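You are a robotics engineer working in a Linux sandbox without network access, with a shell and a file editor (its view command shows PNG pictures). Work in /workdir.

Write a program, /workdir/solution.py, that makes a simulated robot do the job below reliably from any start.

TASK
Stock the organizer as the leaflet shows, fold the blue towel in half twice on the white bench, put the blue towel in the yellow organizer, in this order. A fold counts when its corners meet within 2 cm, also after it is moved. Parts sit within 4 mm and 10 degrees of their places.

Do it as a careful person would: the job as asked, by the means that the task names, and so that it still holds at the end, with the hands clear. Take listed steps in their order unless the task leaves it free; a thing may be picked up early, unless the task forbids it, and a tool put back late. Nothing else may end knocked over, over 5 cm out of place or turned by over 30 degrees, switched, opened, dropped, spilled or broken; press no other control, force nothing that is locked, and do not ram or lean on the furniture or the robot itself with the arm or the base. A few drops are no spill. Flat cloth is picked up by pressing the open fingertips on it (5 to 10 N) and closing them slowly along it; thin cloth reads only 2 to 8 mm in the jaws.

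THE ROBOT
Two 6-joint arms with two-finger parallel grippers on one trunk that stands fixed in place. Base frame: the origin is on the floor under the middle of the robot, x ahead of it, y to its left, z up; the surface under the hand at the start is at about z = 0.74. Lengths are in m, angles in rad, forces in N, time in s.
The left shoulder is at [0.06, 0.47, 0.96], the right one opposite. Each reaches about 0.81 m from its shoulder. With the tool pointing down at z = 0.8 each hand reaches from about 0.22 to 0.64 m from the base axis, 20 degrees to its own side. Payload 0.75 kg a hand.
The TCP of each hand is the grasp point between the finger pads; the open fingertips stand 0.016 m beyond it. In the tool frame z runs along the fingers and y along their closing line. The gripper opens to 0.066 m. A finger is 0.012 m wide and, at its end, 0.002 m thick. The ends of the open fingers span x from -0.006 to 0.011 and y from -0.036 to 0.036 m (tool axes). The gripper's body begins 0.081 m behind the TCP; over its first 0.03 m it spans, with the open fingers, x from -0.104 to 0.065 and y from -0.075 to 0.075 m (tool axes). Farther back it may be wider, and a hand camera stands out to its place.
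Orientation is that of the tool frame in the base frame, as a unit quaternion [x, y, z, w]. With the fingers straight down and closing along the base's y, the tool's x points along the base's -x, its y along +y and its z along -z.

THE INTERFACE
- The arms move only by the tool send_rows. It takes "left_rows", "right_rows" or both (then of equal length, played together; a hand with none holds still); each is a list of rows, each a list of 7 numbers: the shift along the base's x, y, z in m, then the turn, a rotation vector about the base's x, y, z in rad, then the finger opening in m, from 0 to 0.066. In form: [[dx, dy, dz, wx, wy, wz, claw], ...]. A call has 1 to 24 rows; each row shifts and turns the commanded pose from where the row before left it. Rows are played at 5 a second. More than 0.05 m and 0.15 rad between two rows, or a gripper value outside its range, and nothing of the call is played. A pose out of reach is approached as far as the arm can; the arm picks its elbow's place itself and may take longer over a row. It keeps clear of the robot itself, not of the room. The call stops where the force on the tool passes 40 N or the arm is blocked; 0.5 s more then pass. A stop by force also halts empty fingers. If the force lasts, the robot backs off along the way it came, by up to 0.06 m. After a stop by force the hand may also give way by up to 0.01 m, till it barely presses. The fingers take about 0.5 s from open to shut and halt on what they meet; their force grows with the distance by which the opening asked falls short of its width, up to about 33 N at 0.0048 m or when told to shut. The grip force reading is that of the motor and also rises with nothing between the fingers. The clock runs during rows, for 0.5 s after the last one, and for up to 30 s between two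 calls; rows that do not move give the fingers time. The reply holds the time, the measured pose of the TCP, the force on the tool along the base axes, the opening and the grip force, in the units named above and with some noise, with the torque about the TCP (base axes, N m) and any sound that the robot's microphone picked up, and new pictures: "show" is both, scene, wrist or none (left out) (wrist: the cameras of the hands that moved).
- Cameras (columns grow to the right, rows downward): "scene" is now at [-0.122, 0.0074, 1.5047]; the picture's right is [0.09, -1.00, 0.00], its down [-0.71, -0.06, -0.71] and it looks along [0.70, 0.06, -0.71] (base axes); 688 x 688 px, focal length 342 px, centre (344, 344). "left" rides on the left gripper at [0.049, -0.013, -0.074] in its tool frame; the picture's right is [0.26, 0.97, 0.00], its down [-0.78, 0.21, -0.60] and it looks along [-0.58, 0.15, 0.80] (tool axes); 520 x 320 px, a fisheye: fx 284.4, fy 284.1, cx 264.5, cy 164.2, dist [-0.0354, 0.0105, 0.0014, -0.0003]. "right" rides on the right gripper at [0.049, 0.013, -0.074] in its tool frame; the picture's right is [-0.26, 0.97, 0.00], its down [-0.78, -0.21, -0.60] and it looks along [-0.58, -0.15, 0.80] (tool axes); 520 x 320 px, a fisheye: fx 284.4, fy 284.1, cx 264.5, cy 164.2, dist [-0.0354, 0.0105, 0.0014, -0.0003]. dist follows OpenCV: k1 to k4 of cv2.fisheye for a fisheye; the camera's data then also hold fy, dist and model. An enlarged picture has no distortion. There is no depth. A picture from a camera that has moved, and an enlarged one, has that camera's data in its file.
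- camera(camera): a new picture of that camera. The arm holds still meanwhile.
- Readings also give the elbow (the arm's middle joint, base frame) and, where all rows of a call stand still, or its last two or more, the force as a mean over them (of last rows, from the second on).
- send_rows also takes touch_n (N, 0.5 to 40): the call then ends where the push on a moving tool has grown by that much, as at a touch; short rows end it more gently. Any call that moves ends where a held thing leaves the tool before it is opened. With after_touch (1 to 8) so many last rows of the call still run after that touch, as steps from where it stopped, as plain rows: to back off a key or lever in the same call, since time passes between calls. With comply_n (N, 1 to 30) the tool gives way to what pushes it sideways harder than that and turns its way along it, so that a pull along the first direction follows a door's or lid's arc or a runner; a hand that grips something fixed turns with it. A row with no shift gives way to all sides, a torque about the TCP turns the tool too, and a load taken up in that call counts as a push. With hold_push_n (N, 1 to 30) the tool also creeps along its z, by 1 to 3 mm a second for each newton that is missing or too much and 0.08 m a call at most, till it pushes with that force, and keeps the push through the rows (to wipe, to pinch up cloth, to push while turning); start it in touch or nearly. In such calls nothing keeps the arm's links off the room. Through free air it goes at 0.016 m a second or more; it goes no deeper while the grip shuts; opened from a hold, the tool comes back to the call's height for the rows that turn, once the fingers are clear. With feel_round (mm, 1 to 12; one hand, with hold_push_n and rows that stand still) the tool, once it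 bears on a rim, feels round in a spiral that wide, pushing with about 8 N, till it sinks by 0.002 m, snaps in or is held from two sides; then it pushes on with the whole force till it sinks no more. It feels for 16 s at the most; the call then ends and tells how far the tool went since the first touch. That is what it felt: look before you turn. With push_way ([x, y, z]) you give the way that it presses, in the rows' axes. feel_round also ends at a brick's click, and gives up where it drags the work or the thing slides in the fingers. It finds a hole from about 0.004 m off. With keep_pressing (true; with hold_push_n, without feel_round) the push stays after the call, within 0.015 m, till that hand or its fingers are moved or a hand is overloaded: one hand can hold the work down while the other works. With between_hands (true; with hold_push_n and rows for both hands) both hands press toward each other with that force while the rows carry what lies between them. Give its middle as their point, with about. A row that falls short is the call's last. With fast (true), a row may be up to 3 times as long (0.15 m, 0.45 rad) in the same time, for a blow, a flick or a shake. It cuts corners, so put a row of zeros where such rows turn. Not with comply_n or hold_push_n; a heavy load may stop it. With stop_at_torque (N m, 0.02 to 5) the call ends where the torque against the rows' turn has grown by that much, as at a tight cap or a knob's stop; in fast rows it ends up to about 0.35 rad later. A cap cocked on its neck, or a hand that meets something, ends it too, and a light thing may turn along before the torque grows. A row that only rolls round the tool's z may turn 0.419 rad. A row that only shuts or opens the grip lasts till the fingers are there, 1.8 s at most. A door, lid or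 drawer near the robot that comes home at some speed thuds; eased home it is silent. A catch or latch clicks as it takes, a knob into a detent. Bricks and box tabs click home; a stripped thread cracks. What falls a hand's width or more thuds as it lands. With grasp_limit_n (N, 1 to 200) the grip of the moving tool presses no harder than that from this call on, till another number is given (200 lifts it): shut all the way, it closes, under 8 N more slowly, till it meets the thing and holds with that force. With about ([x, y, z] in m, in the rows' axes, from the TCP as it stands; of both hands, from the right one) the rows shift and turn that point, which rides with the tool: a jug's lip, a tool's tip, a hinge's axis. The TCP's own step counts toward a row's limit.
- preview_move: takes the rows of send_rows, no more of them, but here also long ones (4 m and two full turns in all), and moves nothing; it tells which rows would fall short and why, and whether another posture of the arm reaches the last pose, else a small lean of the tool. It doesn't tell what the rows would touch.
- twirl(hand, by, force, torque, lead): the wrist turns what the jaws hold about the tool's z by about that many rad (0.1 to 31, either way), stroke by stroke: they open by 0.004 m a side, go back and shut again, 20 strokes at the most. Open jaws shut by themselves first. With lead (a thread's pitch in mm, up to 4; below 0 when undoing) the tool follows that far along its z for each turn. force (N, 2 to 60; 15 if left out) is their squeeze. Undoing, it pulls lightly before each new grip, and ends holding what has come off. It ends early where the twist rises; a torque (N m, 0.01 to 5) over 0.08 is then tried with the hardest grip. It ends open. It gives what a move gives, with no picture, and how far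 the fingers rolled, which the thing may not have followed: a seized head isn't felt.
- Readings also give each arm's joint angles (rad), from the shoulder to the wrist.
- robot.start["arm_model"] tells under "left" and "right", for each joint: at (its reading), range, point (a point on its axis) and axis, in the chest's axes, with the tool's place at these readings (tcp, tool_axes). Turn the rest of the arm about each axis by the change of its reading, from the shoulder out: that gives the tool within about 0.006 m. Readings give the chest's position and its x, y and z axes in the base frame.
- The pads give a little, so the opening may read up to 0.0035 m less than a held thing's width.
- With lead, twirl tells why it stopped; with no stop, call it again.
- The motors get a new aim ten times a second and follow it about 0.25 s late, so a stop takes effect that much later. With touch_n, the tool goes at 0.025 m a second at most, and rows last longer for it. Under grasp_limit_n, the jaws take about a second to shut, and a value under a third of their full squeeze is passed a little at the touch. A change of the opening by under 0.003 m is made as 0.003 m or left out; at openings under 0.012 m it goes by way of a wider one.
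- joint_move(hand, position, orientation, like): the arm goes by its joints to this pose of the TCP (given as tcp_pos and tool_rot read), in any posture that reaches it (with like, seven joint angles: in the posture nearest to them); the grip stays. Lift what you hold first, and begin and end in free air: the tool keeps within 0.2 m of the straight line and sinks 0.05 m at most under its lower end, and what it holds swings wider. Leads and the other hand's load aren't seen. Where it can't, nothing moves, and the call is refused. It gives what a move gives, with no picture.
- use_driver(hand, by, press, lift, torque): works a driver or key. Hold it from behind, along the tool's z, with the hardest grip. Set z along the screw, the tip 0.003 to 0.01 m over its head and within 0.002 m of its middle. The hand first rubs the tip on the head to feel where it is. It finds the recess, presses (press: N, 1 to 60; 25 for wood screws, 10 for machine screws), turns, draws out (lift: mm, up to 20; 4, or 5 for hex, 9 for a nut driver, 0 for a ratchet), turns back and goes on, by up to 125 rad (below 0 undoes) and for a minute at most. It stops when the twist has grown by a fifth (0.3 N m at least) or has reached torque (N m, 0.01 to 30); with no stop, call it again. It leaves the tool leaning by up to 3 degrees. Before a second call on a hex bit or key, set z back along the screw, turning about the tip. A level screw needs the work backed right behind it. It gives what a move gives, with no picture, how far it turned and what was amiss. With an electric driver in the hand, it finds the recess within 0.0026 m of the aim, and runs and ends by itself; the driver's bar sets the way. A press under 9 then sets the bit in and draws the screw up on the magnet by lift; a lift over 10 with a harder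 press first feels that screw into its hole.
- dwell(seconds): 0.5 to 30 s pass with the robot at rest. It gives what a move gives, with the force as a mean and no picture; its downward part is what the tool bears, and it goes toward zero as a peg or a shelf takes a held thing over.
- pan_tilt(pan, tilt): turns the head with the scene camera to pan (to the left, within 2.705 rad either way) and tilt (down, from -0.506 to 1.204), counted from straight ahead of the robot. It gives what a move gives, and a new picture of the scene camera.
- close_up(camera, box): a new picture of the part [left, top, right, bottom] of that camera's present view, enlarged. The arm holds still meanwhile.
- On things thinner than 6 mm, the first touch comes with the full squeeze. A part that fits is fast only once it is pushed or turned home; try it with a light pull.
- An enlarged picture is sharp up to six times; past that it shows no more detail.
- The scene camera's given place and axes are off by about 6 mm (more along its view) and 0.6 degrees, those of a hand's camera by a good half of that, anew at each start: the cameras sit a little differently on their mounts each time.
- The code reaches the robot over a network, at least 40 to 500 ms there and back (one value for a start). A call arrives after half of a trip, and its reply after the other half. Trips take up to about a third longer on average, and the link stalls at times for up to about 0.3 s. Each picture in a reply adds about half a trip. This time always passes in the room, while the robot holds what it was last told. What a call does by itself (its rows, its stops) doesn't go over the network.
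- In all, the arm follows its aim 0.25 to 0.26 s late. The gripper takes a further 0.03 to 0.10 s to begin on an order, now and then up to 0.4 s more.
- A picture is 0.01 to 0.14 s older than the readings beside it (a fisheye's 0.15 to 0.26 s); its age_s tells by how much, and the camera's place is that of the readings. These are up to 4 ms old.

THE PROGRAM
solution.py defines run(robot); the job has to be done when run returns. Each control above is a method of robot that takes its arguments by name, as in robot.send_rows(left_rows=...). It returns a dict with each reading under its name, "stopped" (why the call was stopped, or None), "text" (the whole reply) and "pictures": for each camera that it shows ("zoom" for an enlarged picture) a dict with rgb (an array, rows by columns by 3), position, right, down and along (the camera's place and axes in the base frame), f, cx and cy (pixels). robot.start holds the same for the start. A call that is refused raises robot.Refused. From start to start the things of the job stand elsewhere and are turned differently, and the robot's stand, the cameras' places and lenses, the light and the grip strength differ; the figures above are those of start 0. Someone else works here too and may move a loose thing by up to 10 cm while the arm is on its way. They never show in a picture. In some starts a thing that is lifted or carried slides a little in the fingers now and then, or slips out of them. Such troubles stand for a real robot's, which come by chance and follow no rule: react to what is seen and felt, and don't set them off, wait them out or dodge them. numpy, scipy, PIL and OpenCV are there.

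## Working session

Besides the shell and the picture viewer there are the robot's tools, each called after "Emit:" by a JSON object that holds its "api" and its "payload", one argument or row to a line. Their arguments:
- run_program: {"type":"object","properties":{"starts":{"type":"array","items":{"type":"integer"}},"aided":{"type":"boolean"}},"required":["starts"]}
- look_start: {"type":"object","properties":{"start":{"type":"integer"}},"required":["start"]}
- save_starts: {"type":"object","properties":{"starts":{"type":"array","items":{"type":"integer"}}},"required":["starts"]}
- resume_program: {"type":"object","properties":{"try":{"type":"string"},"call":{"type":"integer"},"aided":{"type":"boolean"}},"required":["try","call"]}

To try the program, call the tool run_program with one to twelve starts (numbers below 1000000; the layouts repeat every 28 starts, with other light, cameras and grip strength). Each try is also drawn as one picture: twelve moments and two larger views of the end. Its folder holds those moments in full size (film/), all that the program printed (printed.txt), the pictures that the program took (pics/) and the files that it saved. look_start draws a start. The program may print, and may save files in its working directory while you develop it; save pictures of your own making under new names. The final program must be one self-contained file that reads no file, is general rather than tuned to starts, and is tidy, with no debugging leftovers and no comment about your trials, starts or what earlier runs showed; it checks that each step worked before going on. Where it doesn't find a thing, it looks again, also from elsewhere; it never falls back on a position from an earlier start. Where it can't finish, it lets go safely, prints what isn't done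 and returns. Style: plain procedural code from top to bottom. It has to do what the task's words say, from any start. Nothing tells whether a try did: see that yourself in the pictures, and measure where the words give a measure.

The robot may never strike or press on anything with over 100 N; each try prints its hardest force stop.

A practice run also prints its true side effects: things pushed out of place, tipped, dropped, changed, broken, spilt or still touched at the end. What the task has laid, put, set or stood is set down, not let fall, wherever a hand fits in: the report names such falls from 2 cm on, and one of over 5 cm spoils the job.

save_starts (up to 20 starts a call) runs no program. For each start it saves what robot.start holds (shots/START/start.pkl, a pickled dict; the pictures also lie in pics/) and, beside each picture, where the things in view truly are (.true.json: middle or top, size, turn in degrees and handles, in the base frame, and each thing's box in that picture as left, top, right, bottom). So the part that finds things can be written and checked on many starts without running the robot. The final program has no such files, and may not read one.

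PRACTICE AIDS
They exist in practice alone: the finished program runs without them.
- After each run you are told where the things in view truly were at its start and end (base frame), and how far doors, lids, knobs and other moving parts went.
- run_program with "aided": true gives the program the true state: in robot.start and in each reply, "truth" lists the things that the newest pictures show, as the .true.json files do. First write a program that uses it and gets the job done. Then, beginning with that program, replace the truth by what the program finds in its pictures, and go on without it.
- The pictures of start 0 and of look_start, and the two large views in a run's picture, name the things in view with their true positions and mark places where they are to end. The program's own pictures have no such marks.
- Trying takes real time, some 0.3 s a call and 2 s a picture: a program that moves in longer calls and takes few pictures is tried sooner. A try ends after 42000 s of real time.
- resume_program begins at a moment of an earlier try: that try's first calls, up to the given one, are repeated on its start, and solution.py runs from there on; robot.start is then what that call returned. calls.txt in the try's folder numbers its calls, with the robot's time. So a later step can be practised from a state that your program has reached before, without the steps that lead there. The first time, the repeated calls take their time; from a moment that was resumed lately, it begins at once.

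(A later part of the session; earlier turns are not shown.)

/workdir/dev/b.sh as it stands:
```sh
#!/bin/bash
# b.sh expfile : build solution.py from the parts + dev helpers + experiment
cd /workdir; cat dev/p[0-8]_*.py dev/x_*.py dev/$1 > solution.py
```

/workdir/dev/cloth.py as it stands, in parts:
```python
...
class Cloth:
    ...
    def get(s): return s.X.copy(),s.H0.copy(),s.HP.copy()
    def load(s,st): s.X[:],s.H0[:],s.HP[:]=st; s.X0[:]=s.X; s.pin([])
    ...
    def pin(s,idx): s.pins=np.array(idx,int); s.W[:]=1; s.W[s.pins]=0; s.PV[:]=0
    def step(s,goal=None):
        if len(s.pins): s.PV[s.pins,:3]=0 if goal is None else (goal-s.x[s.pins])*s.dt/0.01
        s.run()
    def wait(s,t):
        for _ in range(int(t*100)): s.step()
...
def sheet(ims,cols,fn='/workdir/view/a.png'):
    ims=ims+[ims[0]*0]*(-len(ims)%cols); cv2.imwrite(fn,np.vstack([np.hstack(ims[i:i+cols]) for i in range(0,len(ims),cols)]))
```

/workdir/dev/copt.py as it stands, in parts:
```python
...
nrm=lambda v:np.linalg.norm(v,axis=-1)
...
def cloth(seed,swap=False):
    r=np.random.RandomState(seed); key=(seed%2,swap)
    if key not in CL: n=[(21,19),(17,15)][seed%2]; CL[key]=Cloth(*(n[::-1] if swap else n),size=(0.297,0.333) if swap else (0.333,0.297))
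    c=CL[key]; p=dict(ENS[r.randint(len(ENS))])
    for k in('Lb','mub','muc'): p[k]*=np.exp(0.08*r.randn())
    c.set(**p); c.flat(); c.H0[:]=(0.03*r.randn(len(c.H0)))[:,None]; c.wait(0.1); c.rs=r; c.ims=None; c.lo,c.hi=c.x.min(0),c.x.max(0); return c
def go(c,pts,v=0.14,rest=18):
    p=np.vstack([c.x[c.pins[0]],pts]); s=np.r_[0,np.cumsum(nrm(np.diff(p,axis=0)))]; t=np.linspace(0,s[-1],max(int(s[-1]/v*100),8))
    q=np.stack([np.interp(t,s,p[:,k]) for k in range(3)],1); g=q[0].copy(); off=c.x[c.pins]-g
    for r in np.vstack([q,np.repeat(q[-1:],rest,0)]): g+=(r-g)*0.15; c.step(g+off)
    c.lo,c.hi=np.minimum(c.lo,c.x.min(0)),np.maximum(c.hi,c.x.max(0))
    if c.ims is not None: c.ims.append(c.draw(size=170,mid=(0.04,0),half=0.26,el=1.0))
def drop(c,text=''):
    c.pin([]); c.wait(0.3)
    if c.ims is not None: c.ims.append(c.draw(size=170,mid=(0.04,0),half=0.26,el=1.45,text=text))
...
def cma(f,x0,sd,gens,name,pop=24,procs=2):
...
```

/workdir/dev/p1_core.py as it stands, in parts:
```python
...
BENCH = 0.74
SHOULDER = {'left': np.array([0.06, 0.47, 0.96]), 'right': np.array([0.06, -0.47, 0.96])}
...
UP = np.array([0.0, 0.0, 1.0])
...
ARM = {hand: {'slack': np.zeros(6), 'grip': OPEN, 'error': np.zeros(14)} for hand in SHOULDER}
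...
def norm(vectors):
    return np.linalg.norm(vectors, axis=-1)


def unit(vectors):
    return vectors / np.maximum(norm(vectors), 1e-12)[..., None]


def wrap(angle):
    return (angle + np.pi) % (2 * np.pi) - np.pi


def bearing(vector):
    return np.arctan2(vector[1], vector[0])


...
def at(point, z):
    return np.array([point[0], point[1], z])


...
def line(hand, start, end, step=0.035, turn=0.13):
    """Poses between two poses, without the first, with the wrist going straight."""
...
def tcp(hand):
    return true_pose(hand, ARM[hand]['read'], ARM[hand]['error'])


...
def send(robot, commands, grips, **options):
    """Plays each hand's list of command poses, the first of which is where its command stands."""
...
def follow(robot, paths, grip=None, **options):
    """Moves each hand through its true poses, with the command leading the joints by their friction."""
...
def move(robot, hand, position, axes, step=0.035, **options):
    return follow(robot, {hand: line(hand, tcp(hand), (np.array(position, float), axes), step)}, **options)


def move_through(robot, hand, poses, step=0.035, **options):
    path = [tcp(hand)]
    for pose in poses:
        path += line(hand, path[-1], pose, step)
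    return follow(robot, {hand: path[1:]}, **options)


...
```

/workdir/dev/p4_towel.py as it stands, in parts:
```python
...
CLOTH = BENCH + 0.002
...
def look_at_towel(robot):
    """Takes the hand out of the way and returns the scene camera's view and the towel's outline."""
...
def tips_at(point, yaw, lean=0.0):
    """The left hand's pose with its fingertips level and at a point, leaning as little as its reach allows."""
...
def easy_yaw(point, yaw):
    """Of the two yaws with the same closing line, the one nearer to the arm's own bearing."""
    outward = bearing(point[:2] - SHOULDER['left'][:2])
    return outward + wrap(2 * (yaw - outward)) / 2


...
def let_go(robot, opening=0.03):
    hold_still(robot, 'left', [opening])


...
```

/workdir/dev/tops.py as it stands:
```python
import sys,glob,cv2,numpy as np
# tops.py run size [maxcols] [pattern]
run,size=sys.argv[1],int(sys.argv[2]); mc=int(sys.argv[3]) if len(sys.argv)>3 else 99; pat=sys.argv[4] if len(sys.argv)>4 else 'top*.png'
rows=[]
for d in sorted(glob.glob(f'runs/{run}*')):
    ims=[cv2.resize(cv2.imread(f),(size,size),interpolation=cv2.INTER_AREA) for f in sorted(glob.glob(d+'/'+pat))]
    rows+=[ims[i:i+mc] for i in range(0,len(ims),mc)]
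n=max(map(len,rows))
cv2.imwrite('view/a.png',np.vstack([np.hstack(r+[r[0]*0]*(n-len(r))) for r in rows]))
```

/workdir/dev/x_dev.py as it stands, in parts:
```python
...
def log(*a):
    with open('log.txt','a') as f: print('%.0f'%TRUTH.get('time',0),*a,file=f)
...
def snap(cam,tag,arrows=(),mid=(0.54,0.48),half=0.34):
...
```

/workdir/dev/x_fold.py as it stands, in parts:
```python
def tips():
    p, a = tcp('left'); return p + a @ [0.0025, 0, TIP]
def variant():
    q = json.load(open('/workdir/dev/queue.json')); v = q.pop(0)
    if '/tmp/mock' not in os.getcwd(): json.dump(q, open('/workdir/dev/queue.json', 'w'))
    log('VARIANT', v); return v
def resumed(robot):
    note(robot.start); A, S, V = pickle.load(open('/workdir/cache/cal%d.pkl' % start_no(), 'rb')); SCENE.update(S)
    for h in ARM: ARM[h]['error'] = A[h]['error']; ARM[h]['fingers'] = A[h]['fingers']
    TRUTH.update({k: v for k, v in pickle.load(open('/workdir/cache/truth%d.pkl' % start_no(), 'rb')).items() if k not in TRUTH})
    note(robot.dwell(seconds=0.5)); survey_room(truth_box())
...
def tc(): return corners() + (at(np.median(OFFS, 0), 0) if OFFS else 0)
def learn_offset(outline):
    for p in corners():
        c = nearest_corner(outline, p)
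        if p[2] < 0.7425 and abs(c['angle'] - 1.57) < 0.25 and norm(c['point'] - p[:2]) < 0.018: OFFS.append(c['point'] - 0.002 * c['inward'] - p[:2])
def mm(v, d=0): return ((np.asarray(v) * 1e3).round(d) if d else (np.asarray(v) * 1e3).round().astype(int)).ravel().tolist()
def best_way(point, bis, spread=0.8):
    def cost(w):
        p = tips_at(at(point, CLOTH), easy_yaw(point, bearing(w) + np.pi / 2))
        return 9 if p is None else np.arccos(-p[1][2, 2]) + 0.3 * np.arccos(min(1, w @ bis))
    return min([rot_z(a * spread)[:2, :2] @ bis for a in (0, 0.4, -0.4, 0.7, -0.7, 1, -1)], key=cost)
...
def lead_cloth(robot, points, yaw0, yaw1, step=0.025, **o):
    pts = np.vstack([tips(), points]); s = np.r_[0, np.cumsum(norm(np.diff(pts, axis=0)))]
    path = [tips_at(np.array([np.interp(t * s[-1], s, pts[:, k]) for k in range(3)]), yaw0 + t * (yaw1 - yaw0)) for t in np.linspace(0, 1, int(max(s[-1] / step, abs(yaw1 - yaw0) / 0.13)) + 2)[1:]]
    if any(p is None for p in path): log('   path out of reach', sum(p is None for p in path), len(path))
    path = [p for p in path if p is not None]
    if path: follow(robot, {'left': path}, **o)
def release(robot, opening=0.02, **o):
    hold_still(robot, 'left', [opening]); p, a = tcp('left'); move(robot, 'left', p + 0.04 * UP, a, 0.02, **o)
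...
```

View /workdir/view/a.png

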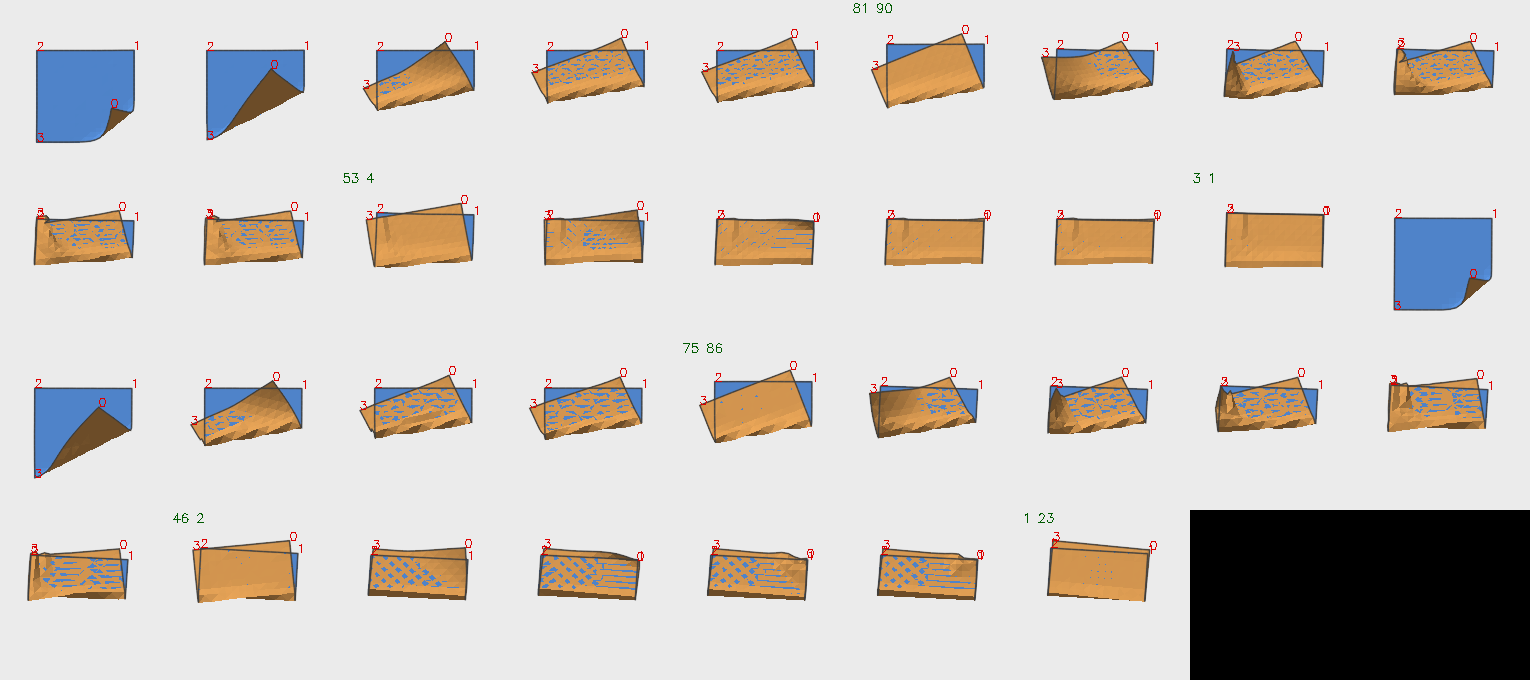

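```bash
cd /workdir/dev; (nohup sh -c 'python3 c3.py three 50 1 > ../cache/three.log; python3 c3.py mid 30 1 > ../cache/mid.log' >/dev/null 2>&1 &) ; (nohup sh -c 'python3 c3.py two 45 1 > ../cache/two.log; python3 c3.py one 35 1 > ../cache/one.log' >/dev/null 2>&1 &); cd ..; grep -h "TOP\|area" runs/018_start6/log.txt | head -12 | cut -c1-170; grep -h "TOP\|area" runs/018_start7/log.txt | head -8 | cut -c1-170; grep -n close_up runs/018_start6/calls.txt | head -8;  grep -n close_up runs/018_start7/calls.txt | head -8; python3 - <<'E'
import pickle,sys
sys.path.insert(0,'dev')
src=open('dev/p1_core.py').read()+open('dev/p2_see.py').read(); G={}; exec(src,G)
import numpy as np
for s in (0,1,2,3,4,6,7,8,9):
    A,S,V=pickle.load(open(f'cache/cal{s}.pkl','rb')); G['WHITE']['scene']=G['white_of'](S['bench']); W=[G['read_view'](c,'scene') for c in S['bench']]
    G['find_bench'](W); G['SCENE'].update(S); p=G['find_organizer'](W[1]); T=G['TOP']
    print(s,'yaw %.1f'%np.degrees(G['bearing'](T['inward'][0])),T['edges'].round(3),'org',p.round(2))
E
```

```text
6 TOP 0 drag 0.31 [0.577 0.347 0.741 0.552 0.28  0.76  0.653 0.236 0.741 0.686 0.464 0.741]
32 TOP 1 drag 0.34 [0.437 0.634 0.741 0.401 0.555 0.759 0.486 0.476 0.741 0.595 0.675 0.741]
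41   STOP stopped in row 7 (left hand): the held thing left the tool; the commanded pose is now the 
52 TOP 2 drag 0.57 [0.442 0.618 0.741 0.353 0.448 0.741 0.461 0.259 0.765 0.654 0.456 0.741]
72 area 0.83 free [1 1 0 1] gap [12, 61, 20, 9] room [169, 52, 66, 39]
72 TOP 3 pull 0.85 [0.681 0.594 0.744 0.405 0.496 0.741 0.464 0.229 0.759 0.729 0.273 0.754]
95 area 0.99 free [1 1 0 1] gap [2, 1, 5, 1] room [138, 19, 62, 70]
95 TOP 4 pull 0.99 [0.658 0.625 0.745 0.367 0.587 0.745 0.415 0.263 0.758 0.703 0.298 0.743]
120 area 0.99 free [1 1 0 1] gap [3, 1, 9, 9] room [185, -11, 32, 23]
120 TOP 5 pull 0.99 [0.63  0.577 0.746 0.338 0.541 0.745 0.383 0.223 0.759 0.666 0.247 0.743]
144 area 1.00 free [1 1 1 1] gap [5, 6, 6, 5] room [226, -39, 4, -17]
144 TOP 6 flat 0.99 [0.606 0.537 0.746 0.315 0.499 0.734 0.354 0.179 0.754 0.643 0.207 0.743]
6 TOP 0 drag 0.28 [0.508 0.411 0.741 0.472 0.345 0.779 0.486 0.354 0.769 0.66  0.499 0.741]
30 TOP 1 drag 0.37 [0.492 0.37  0.741 0.336 0.345 0.741 0.313 0.219 0.741 0.569 0.252 0.741]
57 TOP 2 drag 0.44 [0.691 0.421 0.741 0.495 0.465 0.743 0.401 0.376 0.741 0.584 0.204 0.741]
80 area 0.95 free [1 1 1 1] gap [5, 16, 13, 5] room [152, 47, -11, 100]
80 TOP 3 pull 0.96 [0.677 0.663 0.747 0.419 0.76  0.746 0.291 0.475 0.741 0.559 0.356 0.741]
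93 area 0.96 free [1 1 1 1] gap [5, 14, 14, 5] room [153, 47, -11, 99]
93 TOP 4 pull 0.96 [0.677 0.663 0.747 0.42  0.765 0.749 0.291 0.475 0.741 0.559 0.356 0.741]
109 area 0.99 free [1 1 1 1] gap [8, 0, 3, 4] room [127, 22, -19, 125]
4:4 6.7 s close_up
12:12 32.0 s close_up
20:20 51.8 s close_up
21:21 52.5 s close_up
29:29 72.7 s close_up
39:39 95.1 s close_up
40:40 95.8 s close_up
50:50 120.2 s close_up
4:4 6.0 s close_up
12:12 30.4 s close_up
21:21 57.0 s close_up
29:29 80.4 s close_up
30:30 80.8 s close_up
39:39 93.5 s close_up
49:49 109.1 s close_up
50:50 109.5 s close_up
0 yaw -1.0 [ 0.252 -0.426 -0.867] org [0.47 0.02 0.14]
1 yaw -0.8 [ 0.241 -0.528 -0.763] org [ 0.44 -0.05  0.08]
2 yaw 0.0 [ 0.242 -0.628 -0.66 ] org [ 0.49 -0.05 -0.03]
3 yaw -0.2 [ 0.254 -0.533 -0.762] org [ 0.46  0.02 -0.12]
4 yaw -0.2 [ 0.243 -0.629 -0.663] org [ 0.46 -0.12  0.23]
6 yaw 0.0 [ 0.342 -0.528 -0.768] org [0.55 0.01 1.65]
7 yaw 0.0 [ 0.29  -0.484 -0.812] org [0.51 0.01 0.53]
8 yaw -0.5 [ 0.246 -0.428 -0.866] org [0.46 0.07 0.  ]
9 yaw 0.0 [ 0.342 -0.528 -0.764] org [0.57 0.   1.25]
```

```bash
cd /workdir/dev; cat > c4.py <<'E'
# second fold in the local model
from copt import *
mode=sys.argv[1]; ST={}
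def folded(seed):
    c=cloth(seed)
    if seed not in ST:
        c.pin(c.I[0]); a=c.x[c.pins[0]].copy(); go(c,[a+[0.08,0,0.08],a+[0.166,0,0.16],a+[0.27,0,0.07],a+[0.333,0,0.006]],0.2); c.pin([]); c.wait(0.3)
        if len(ST)>20: ST.clear()
        ST[seed]=c.get()
    c.load(ST[seed]); c.lo,c.hi=c.x.min(0),c.x.max(0); c.box=c.lo[:2].copy(),c.hi[:2].copy(); return c
def frame2(c):
    P=c.x[c.cor[[0,1]],:2].mean(0); M=c.x[c.I[c.nx//2,0],:2]; ey=(M-P)/nrm(M-P); ex=np.array([-ey[1],ey[0]])
    return np.r_[P+0.002*c.rs.randn(2),0],np.array([[*ex,0],[*ey,0],[0,0,1]])
def res(c):
    P=c.x[c.cor,:2]; return 1e3*nrm(P[:,None]-P[None]).max(),1e3*nrm(c.x[c.I[c.nx//2,0],:2]-c.x[c.I[c.nx//2,-1],:2])
def carry(c,pins,ways,end):
    c.pin(pins)
    for w in list(ways)+[(*end,0.014),(*end,0.011)]:
        O,M=frame2(c); go(c,[O+np.r_[w[:2],max(w[2],0.011)]@M])
    drop(c,'%d %d'%res(c))
def f(x,seed,ims=None):
    c=folded(seed); c.ims=ims
    k={'corner':0,'near':round(0.033/c.h),'mid':round(0.075/c.h)}[mode]
    carry(c,[c.I[k,-1],c.I[-1-k,-1]],x[:12].reshape(4,3),x[12:14]+[0,k*c.h])
    drift=1e3*np.maximum(np.r_[c.hi[:2]-c.box[1],c.box[0]-c.lo[:2]]-0.03,0).sum(); a,b=res(c); X=c.x.reshape(c.nx,c.ny,3); m=1e3*nrm((X-X[:,::-1])[...,:2]).mean()
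    if ims is not None: print('corners %.0f MN %.0f mirror %.0f drift %.0f'%(a,b,m,drift))
    return a+0.6*b+0.3*m+0.2*drift
if __name__=='__main__':
    x0=np.array([-230,10,70,-148,20,140,-60,20,110,-15,10,50,0,0])/1e3; x0[1:12:3]+={'corner':0,'near':0.025,'mid':0.06}[mode]
    if sys.argv[2]=='show':
        x=pickle.load(open('/workdir/cache/f2%s.pkl'%mode,'rb')) if len(sys.argv)<5 else x0; print(np.round(x*1e3).astype(int).tolist()); rows=[]
        for s in range(int(sys.argv[3])): ims=[]; f(x,s,ims); rows+=[ims]
        sheet([i for r in rows[:2] for i in r],len(rows[0]))
    else: cma(f,x0,np.r_[np.full(12,0.03),0.004,0.004],int(sys.argv[2]),'f2'+mode,procs=int(sys.argv[3]))
E
for m in mid near corner; do python3 c4.py $m show 5 x0; done; tail -n 2 ../cache/three.log ../cache/two.log
```

```text
[-230, 70, 70, -148, 80, 140, -60, 80, 110, -15, 70, 50, 0, 0]
corners 76 MN 9 mirror 12 drift 3
corners 61 MN 17 mirror 10 drift 0
corners 43 MN 12 mirror 7 drift 0
corners 61 MN 19 mirror 10 drift 9
corners 45 MN 12 mirror 8 drift 0
[-230, 35, 70, -148, 45, 140, -60, 45, 110, -15, 35, 50, 0, 0]
corners 76 MN 9 mirror 13 drift 5
corners 68 MN 22 mirror 13 drift 11
corners 57 MN 26 mirror 18 drift 0
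corners 77 MN 30 mirror 16 drift 20
corners 39 MN 11 mirror 5 drift 0
[-230, 10, 70, -148, 20, 140, -60, 20, 110, -15, 10, 50, 0, 0]
corners 86 MN 10 mirror 14 drift 20
corners 71 MN 24 mirror 11 drift 77
corners 95 MN 185 mirror 50 drift 55
corners 77 MN 35 mirror 17 drift 70
corners 93 MN 209 mirror 59 drift 50
==> ../cache/three.log <==
0 best 23.7 med 83.0 sg 0.93
1 best 15.6 med 82.3 sg 0.93

==> ../cache/two.log <==
0 best 66.7 med 143.0 sg 0.92
1 best 54.4 med 131.9 sg 0.88
```

View /workdir/view/a.png

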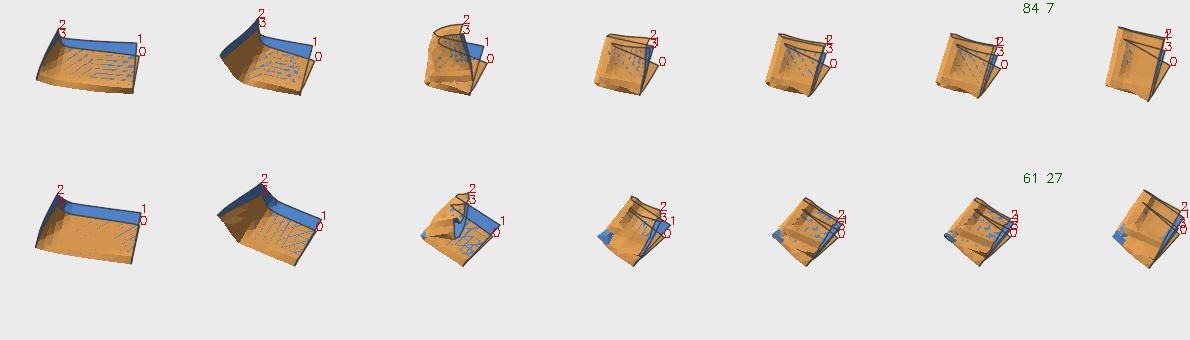

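```bash
cd /workdir/dev; python3 - <<'E'
s=open('c4.py').read()
a=s.index("        c.pin(c.I[0])"); b=s.index("        if len(ST)>20")
s=s[:a]+"""        c.pin(np.r_[c.I[0],c.I[-1]]); g=c.x[c.pins].copy(); mv=(np.arange(len(g))<c.ny)[:,None]
        for t in np.r_[np.linspace(0,1,200),np.ones(30)]: c.step(g+mv*np.array([0.333*t,0,0.003*t+0.155*(1-abs(2*t-1))]))
        c.pin([]); c.wait(0.3)
"""+s[b:]
open('c4.py','w').write(s)
E
for m in mid near corner; do python3 c4.py $m show 4 x0; done
cat > e10.py <<'E'

def nip2(robot, inner, way, opening=0.036, pin=0.0, force=7):
    yaw = easy_yaw(inner, bearing(way) + np.pi / 2); pose = tips_at(at(inner - opening / 2 * way, CLOTH), yaw)
    if pose is None: log('  unreachable'); return None
    position, axes = pose; before = tc()
    move_through(robot, 'left', [(at(position, 0.83), axes), (position + 0.04 * UP, axes)], 0.048, grip=opening, show='wrist')
    move(robot, 'left', position + 0.010 * UP, axes, 0.02)
    err = at(tcp('left')[0] - position, 0)
    follow(robot, {'left': line('left', tcp('left'), (position - 0.004 * UP - 0.5 * err, axes), 0.007)})
    p, a = ARM['left']['read']; g = np.array([1, 1, 0.66, 0.33, 0, 0]) * opening
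    send(robot, {'left': [(p, a)] + [(p + pin * (opening - w) / 2 * at(way, 0), a) for w in g]}, {'left': g}, hold_push_n=force)
    p, a = tcp('left'); ARM['left']['slack'][1] = 1
    move(robot, 'left', at(p, position[2] + 0.012), axes, 0.008, grip=0, show='wrist')
    k = np.argmin(norm(tc() - tips())); log('   nip w', ARM['left']['width'], 'corner', k, mm(tc()[k] - tips()), 'err', mm(err), 'tilt %.2f' % np.arccos(-axes[2, 2]), 'moved', mm((tc() - before)[:, :2]))
    if ARM['left']['width'] > 0.0008: return yaw
    let_go(robot); move(robot, 'left', at(p, 0.81), axes)
def frame(j, o, inside):
    T = tc()[:, :2]; ey = unit(T[o] - T[j]); ex = np.array([ey[1], -ey[0]]); return T[j], ex * np.sign(ex @ inside), ey
def bring(robot, k, j, o, u, bis, ways, end, flip, first=None, opening=0.036, pin=0.0):
    way = best_way(tc()[k, :2], bis)
    for t in range(3):
        yaw = nip2(robot, tc()[k, :2] + (0.018 + 0.003 * t) * bis, way, opening + 0.003 * t, pin if t < 2 else 0)
        if yaw is not None: break
    else: return False
    O, ex, ey = frame(j, o, u); goal = O + end[0] * ex + end[1] * ey; inward = unit(ey - ex)
    y1 = yaw + wrap(bearing(best_way(goal, inward)) - bearing(-way if flip else way)); out = bearing(goal - SHOULDER['left'][:2])
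    if abs(y1 - out) > 2.6: y1 -= np.sign(y1 - out) * np.pi
    n = len(ways) + (first is not None); yaws = np.linspace(yaw, y1, n + 1); i = 0
    if first is not None:
        lead_cloth(robot, [at(tips()[:2] + first[0] * ex + first[1] * ey, BENCH + first[2])], yaws[0], yaws[1], show='both'); i = 1; log('    first', mm(tc()))
    for w in list(ways) + [(*end, 0.012)]:
        O, ex, ey = frame(j, o, u)
        lead_cloth(robot, [at(O + w[0] * ex + w[1] * ey + 0.006 * inward, BENCH + w[2] - 0.004)], yaws[min(i, n)], yaws[min(i + 1, n)], show='both' if w[2] > 0.05 else 'wrist'); i += 1; log('    way', mm(tc()))
    release(robot, show='wrist'); return True
def gaps_now(robot, A, B, C, D):
    cam, outline = look_at_towel(robot); T = tc(); g = norm(T[[A, B], :2] - T[[D, C], :2]); snap(cam, 'g%d,%d' % tuple(mm(g))); return g
def run(robot):
    resumed(robot); v = variant(); A, B, C, D = v['order']; x = np.array(v['x']) / 1e3
    cam, outline = look_at_towel(robot); learn_offset(outline); T = tc()[:, :2]; u, w = unit(T[D] - T[A]), unit(T[B] - T[A])
    if not bring(robot, A, D, C, u, unit(u + w), x[:9].reshape(3, 3), x[18:20], True): return
    gaps_now(robot, A, B, C, D); T = tc()[:, :2]; e = unit(T[A] - T[B]); n = np.array([e[1], -e[0]]); n *= -np.sign(n @ u)
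    if not bring(robot, B, C, D, u, unit(e + n), x[12:18].reshape(2, 3), x[26:28], False, x[9:12], 0.032, v['pin']): return
    gaps_now(robot, A, B, C, D); T = tc()[:, :2]; e = unit(T[B] - T[A]); n = np.array([e[1], -e[0]]); n *= -np.sign(n @ u)
    if not bring(robot, A, D, C, u, unit(e + n), x[23:26].reshape(1, 3), (0, 0), False, x[20:23], 0.032, v['pin']): return
    gaps_now(robot, A, B, C, D)
E
cd ..; echo '[{"order":[2,3,0,1],"pin":0.6,"x":[-260,70,80,-160,100,150,-30,90,90,-10,0,100,-70,20,100,-25,5,40,40,70,-40,-20,70,-25,0,35,0,0]}]' > dev/queue.json; dev/b.sh e10.py; python3 dev/mock.py 6; tail -n 2 cache/three.log cache/two.log
```

```text
[-230, 70, 70, -148, 80, 140, -60, 80, 110, -15, 70, 50, 0, 0]
corners 31 MN 2 mirror 7 drift 0
corners 7 MN 1 mirror 1 drift 0
corners 7 MN 2 mirror 1 drift 0
corners 2 MN 0 mirror 0 drift 0
[-230, 35, 70, -148, 45, 140, -60, 45, 110, -15, 35, 50, 0, 0]
corners 67 MN 15 mirror 18 drift 21
corners 9 MN 2 mirror 1 drift 1
corners 15 MN 4 mirror 3 drift 0
corners 5 MN 1 mirror 0 drift 0
[-230, 10, 70, -148, 20, 140, -60, 20, 110, -15, 10, 50, 0, 0]
corners 64 MN 14 mirror 17 drift 22
corners 15 MN 2 mirror 2 drift 5
corners 27 MN 5 mirror 3 drift 0
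corners 12 MN 4 mirror 1 drift 5
mock ok: calls 39 sim s 70 pics 26
==> cache/three.log <==
1 best 15.6 med 82.3 sg 0.93
2 best 5.1 med 49.8 sg 0.92

==> cache/two.log <==
2 best 51.3 med 99.7 sg 0.86
3 best 50.0 med 112.9 sg 0.86
```

Emit:
{"api": "resume_program", "payload": {
  "try": "018_start6",
  "call": 40,
  "aided": true
}}

```text
start 6: the program ran to its end; ended at 208 s after 63 calls; force stops 0; side effects: none; picture: runs/023_start6/film.png
truly, at the start (base frame, m): yellow organizer middle [0.545, 0.011, 0.755], turned 4.0 degrees; brass pipe nipple middle [0.48, -0.306, 0.759], turned -107.0 degrees; brass pipe nipple middle [0.571, -0.476, 0.765], turned 33.0 degrees; brass pipe nipple middle [0.42, -0.244, 0.772], turned 158.0 degrees; brass pipe nipple middle [0.664, -0.391, 0.778], turned -115.0 degrees; brass pipe nipple middle [0.544, -0.302, 0.784], turned -59.0 degrees; brass pipe nipple middle [0.573, -0.247, 0.791], turned -77.0 degrees; black pipe nipple middle [0.694, -0.209, 0.759], turned 169.0 degrees; black pipe nipple middle [0.39, -0.454, 0.765], turned 31.0 degrees; black pipe nipple middle [0.612, -0.393, 0.772], turned -93.0 degrees; black pipe nipple middle [0.657, -0.459, 0.778], turned -100.0 degrees; black pipe nipple middle [0.497, -0.37, 0.784], turned 50.0 degrees; black pipe nipple middle [0.487, -0.462, 0.791], turned -159.0 degrees; blue towel middle [0.6, 0.361, 0.758], its own corners [[0.577, 0.347, 0.741], [0.552, 0.28, 0.76], [0.653, 0.236, 0.741], [0.686, 0.464, 0.741]], 31% lying open; white bench top [0.695, 0.115, 0.74], turned -90.0 degrees; yellow organizer top [0.541, 0.066, 0.744], turned 4.0 degrees
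truly, at the end (base frame, m): yellow organizer middle [0.545, 0.011, 0.755], turned 4.0 degrees; brass pipe nipple middle [0.48, -0.306, 0.759], turned -107.0 degrees; brass pipe nipple middle [0.571, -0.476, 0.765], turned 33.0 degrees; brass pipe nipple middle [0.42, -0.244, 0.772], turned 158.0 degrees; brass pipe nipple middle [0.664, -0.391, 0.778], turned -115.0 degrees; brass pipe nipple middle [0.544, -0.302, 0.784], turned -59.0 degrees; brass pipe nipple middle [0.573, -0.247, 0.791], turned -77.0 degrees; black pipe nipple middle [0.694, -0.209, 0.759], turned 169.0 degrees; black pipe nipple middle [0.39, -0.454, 0.765], turned 31.0 degrees; black pipe nipple middle [0.612, -0.393, 0.772], turned -93.0 degrees; black pipe nipple middle [0.657, -0.459, 0.778], turned -100.0 degrees; black pipe nipple middle [0.497, -0.37, 0.784], turned 50.0 degrees; black pipe nipple middle [0.487, -0.462, 0.791], turned -159.0 degrees; blue towel middle [0.479, 0.502, 0.744], its own corners [[0.624, 0.601, 0.743], [0.331, 0.561, 0.744], [0.321, 0.548, 0.746], [0.588, 0.598, 0.743]], 50% lying open; white bench top [0.695, 0.115, 0.74], turned -90.0 degrees; yellow organizer top [0.541, 0.066, 0.744], turned 4.0 degrees
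solution.py:1679: RuntimeWarning: invalid value encountered in arccos
  return 9 if p is None else np.arccos(-p[1][2, 2]) + 0.3 * np.arccos(min(1, w @ bis))
```

```bash
cd /workdir; cut -c1-200 runs/023_start6/log.txt; python3 dev/tops.py 023 460; tail -n 1 cache/three.log cache/two.log
```

```text
97 VARIANT {'order': [2, 3, 0, 1], 'pin': 0.6, 'x': [-260, 70, 80, -160, 100, 150, -30, 90, 90, -10, 0, 100, -70, 20, 100, -25, 5, 40, 40, 70, -40, -20, 70, -25, 0, 35, 0, 0]}
112   STOP stopped in row 2 (left hand): the held thing left the tool; the commanded pose is now the 
112    nip w 0.0 corner 2 [-12, -13, 0] err [1, 0, 0] tilt 0.00 moved [-7, -12, -6, -13, -11, -13, -11, -14]
124   STOP stopped in row 2 (left hand): the held thing left the tool; the commanded pose is now the 
124    nip w 0.0 corner 2 [-7, -18, 3] err [-2, 0, 0] tilt 0.00 moved [-12, -11, -10, -17, -4, -17, -3, -9]
137    nip w 0.0017 corner 2 [-2, -4, 1] err [-3, -1, 0] tilt 0.00 moved [-8, -9, -8, -15, 5, -2, -5, -11]
139     way [631, 593, 746, 343, 542, 745, 455, 285, 816, 684, 264, 743]
142     way [631, 593, 746, 343, 542, 745, 476, 389, 888, 680, 271, 760]
144     way [631, 593, 746, 343, 542, 745, 443, 517, 833, 668, 385, 741]
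146     way [632, 594, 745, 341, 543, 745, 411, 582, 757, 634, 420, 741]
152 TOP 0 g92,174 0.51 [0.632 0.594 0.745 0.341 0.543 0.745 0.412 0.601 0.749 0.634 0.42  0.741]
164    nip w 0.0 corner 3 [18, -1, -8] err [3, 0, 0] tilt 0.00 moved [-1, 2, 0, 0, 4, -2, 5, -1]
174    nip w 0.0025 corner 3 [0, 1, -1] err [1, -1, 0] tilt 0.00 moved [0, 1, 1, 0, 4, -5, -14, 2]
175     first [631, 597, 746, 342, 543, 745, 443, 587, 741, 625, 410, 836]
178     way [631, 597, 746, 342, 543, 745, 442, 587, 741, 616, 516, 836]
180     way [631, 597, 746, 342, 543, 745, 442, 587, 741, 621, 566, 780]
181     way [630, 601, 744, 342, 542, 745, 441, 588, 741, 621, 592, 748]
187 TOP 1 g109,9 0.46 [0.63  0.601 0.741 0.342 0.542 0.745 0.441 0.588 0.741 0.621 0.598 0.743]
197    nip w 0.0017 corner 2 [-2, -9, 1] err [-1, 0, 0] tilt 0.00 moved [-3, 5, -2, 13, 6, -14, -3, 4]
198     first [627, 606, 742, 340, 554, 745, 438, 530, 812, 611, 600, 743]
200     way [624, 604, 743, 334, 554, 745, 346, 516, 776, 588, 599, 743]
202     way [624, 601, 743, 332, 560, 745, 340, 539, 750, 588, 598, 743]
207 TOP 2 g16,36 0.5 [0.624 0.601 0.743 0.331 0.561 0.744 0.321 0.548 0.746 0.588 0.598 0.743]
==> cache/three.log <==
[-256, 57, 140, -126, 154, 153, 9, 74, 81, -41, 69, 124, -104, 76, 82, -33, -23, 69, 39, 63, -102, 3, 32, 17, 9, 26, -20, -3]

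==> cache/two.log <==
[-328, 16, 83, -228, 142, 30, -54, 190, 86, 92, 43, -24, -80, 195, 214, -85, 144, 119, 13, 66]
```

View /workdir/view/a.png

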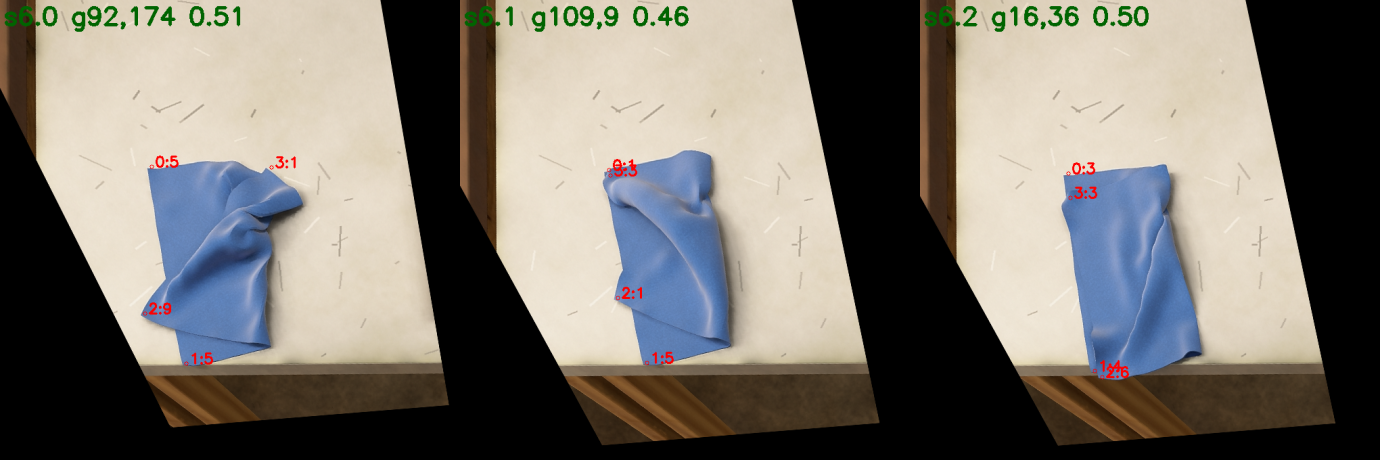

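```bash
cd /workdir; ls runs/023_start6/pics | grep scene.png | tr '\n' ' '; cat > dev/sc.py <<'E'
# sc.py RUN_start size cols [first last] : crops of the scene pictures round the towel
import sys,glob,cv2,numpy as np
fs=sorted(glob.glob(f'runs/{sys.argv[1]}/pics/*_scene.png')); size,cols=int(sys.argv[2]),int(sys.argv[3])
if len(sys.argv)>4: fs=[f for f in fs if int(sys.argv[4])<=int(f.split('/')[-1][:3])<=int(sys.argv[5])]
ims=[]
for f in fs:
    b=cv2.imread(f); m=(b[...,0].astype(int)-b[...,2]>40); m[:,400:]=0; n,l,st,ce=cv2.connectedComponentsWithStats(m.astype(np.uint8)); x,y=ce[1+np.argmax(st[1:,4])].astype(int)
    im=cv2.resize(b[max(y-75,0):y+75,max(x-85,0):x+85],(size,size*15//17),interpolation=cv2.INTER_CUBIC); cv2.putText(im,f.split('/')[-1][:3],(3,14),0,0.5,(0,0,255),1); ims.append(im)
ims+=[ims[0]*0]*(-len(ims)%cols); cv2.imwrite('view/a.png',np.vstack([np.hstack(ims[i:i+cols]) for i in range(0,len(ims),cols)]))
E
python3 dev/sc.py 023_start6 340 4 41 200; tail -n 3 cache/three.log cache/two.log cache/mid.log cache/one.log
```

```text
085_scene.png 086_scene.png 087_scene.png 108_scene.png 109_scene.png 122_scene.png ==> cache/three.log <==
48 best 7.9 med 22.7 sg 0.35
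49 best 1.4 med 4.6 sg 0.34
[-256, 57, 140, -126, 154, 153, 9, 74, 81, -41, 69, 124, -104, 76, 82, -33, -23, 69, 39, 63, -102, 3, 32, 17, 9, 26, -20, -3]

==> cache/two.log <==
43 best 0.4 med 13.3 sg 0.69
44 best 0.3 med 10.5 sg 0.66
[-328, 16, 83, -228, 142, 30, -54, 190, 86, 92, 43, -24, -80, 195, 214, -85, 144, 119, 13, 66]

==> cache/mid.log <==
7 best 11.9 med 56.6 sg 0.62
8 best 5.0 med 36.4 sg 0.60
9 best 3.1 med 49.3 sg 0.56

==> cache/one.log <==
27 best 0.5 med 26.2 sg 0.64
28 best 0.4 med 4.8 sg 0.61
29 best 0.4 med 10.4 sg 0.59
```

View /workdir/view/a.png

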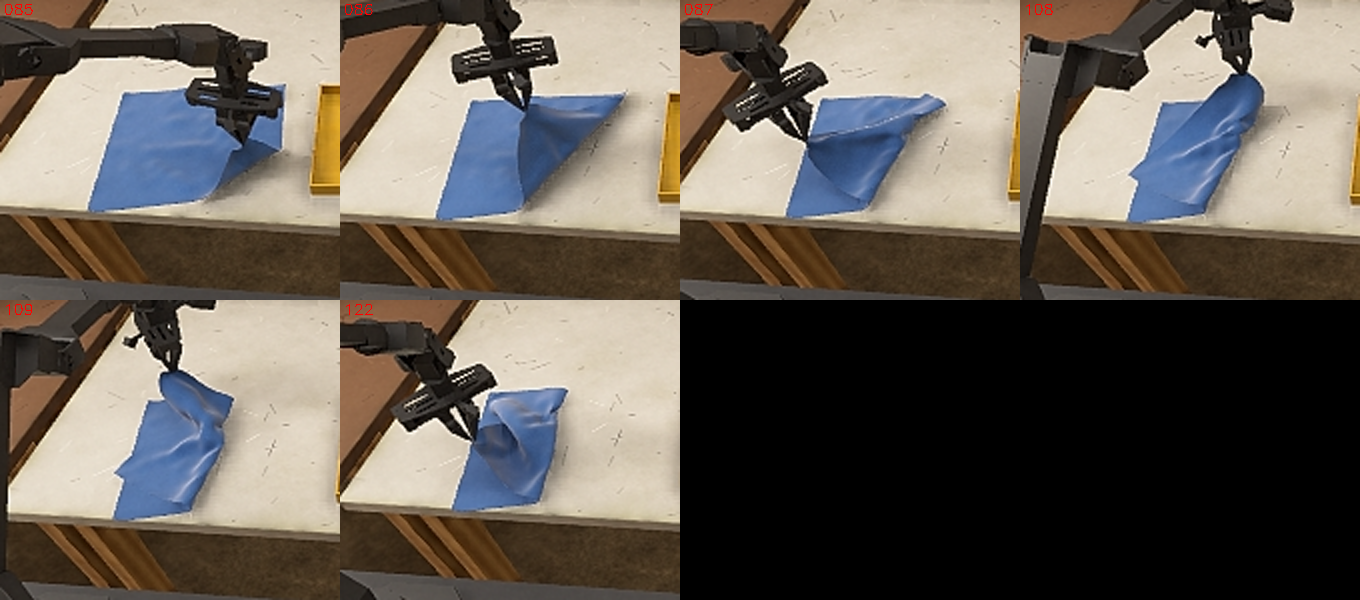

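```bash
cd /workdir/dev; python3 c3.py two show 8; cp ../view/a.png ../view/b.png; python3 c3.py one show 10; python3 -c "
import cv2,numpy as np
a,b=cv2.imread('../view/a.png'),cv2.imread('../view/b.png'); w=max(a.shape[1],b.shape[1]); cv2.imwrite('../view/a.png',np.vstack([np.pad(i,((0,0),(0,w-i.shape[1]),(0,0))) for i in (a,b[:340])]))"
```

```text
[-328, 16, 83, -228, 142, 30, -54, 190, 86, 92, 43, -24, -80, 195, 214, -85, 144, 119, 13, 66]
gaps [1. 3.] mirror 2 nip 0 drift 1
gaps [1. 1.] mirror 1 nip 0 drift 0
gaps [0. 0.] mirror 0 nip 0 drift 0
gaps [0. 0.] mirror 0 nip 0 drift 0
gaps [1. 0.] mirror 0 nip 0 drift 0
gaps [1. 1.] mirror 1 nip 0 drift 0
gaps [0. 1.] mirror 0 nip 0 drift 0
gaps [2. 2.] mirror 1 nip 0 drift 0
[-323, 28, 101, -77, 154, 94, -67, 96, 125, -29, 73, 146, -11, 36, 126]
gaps [1. 4.] mirror 2 nip 0 drift 0
gaps [1. 1.] mirror 1 nip 0 drift 0
gaps [0. 0.] mirror 0 nip 0 drift 0
gaps [0. 0.] mirror 0 nip 0 drift 0
gaps [0. 0.] mirror 0 nip 0 drift 0
gaps [0. 0.] mirror 0 nip 0 drift 0
gaps [2. 5.] mirror 9 nip 0 drift 0
gaps [ 2. 13.] mirror 6 nip 0 drift 0
gaps [ 3. 11.] mirror 4 nip 0 drift 0
gaps [2. 2.] mirror 1 nip 0 drift 0
```

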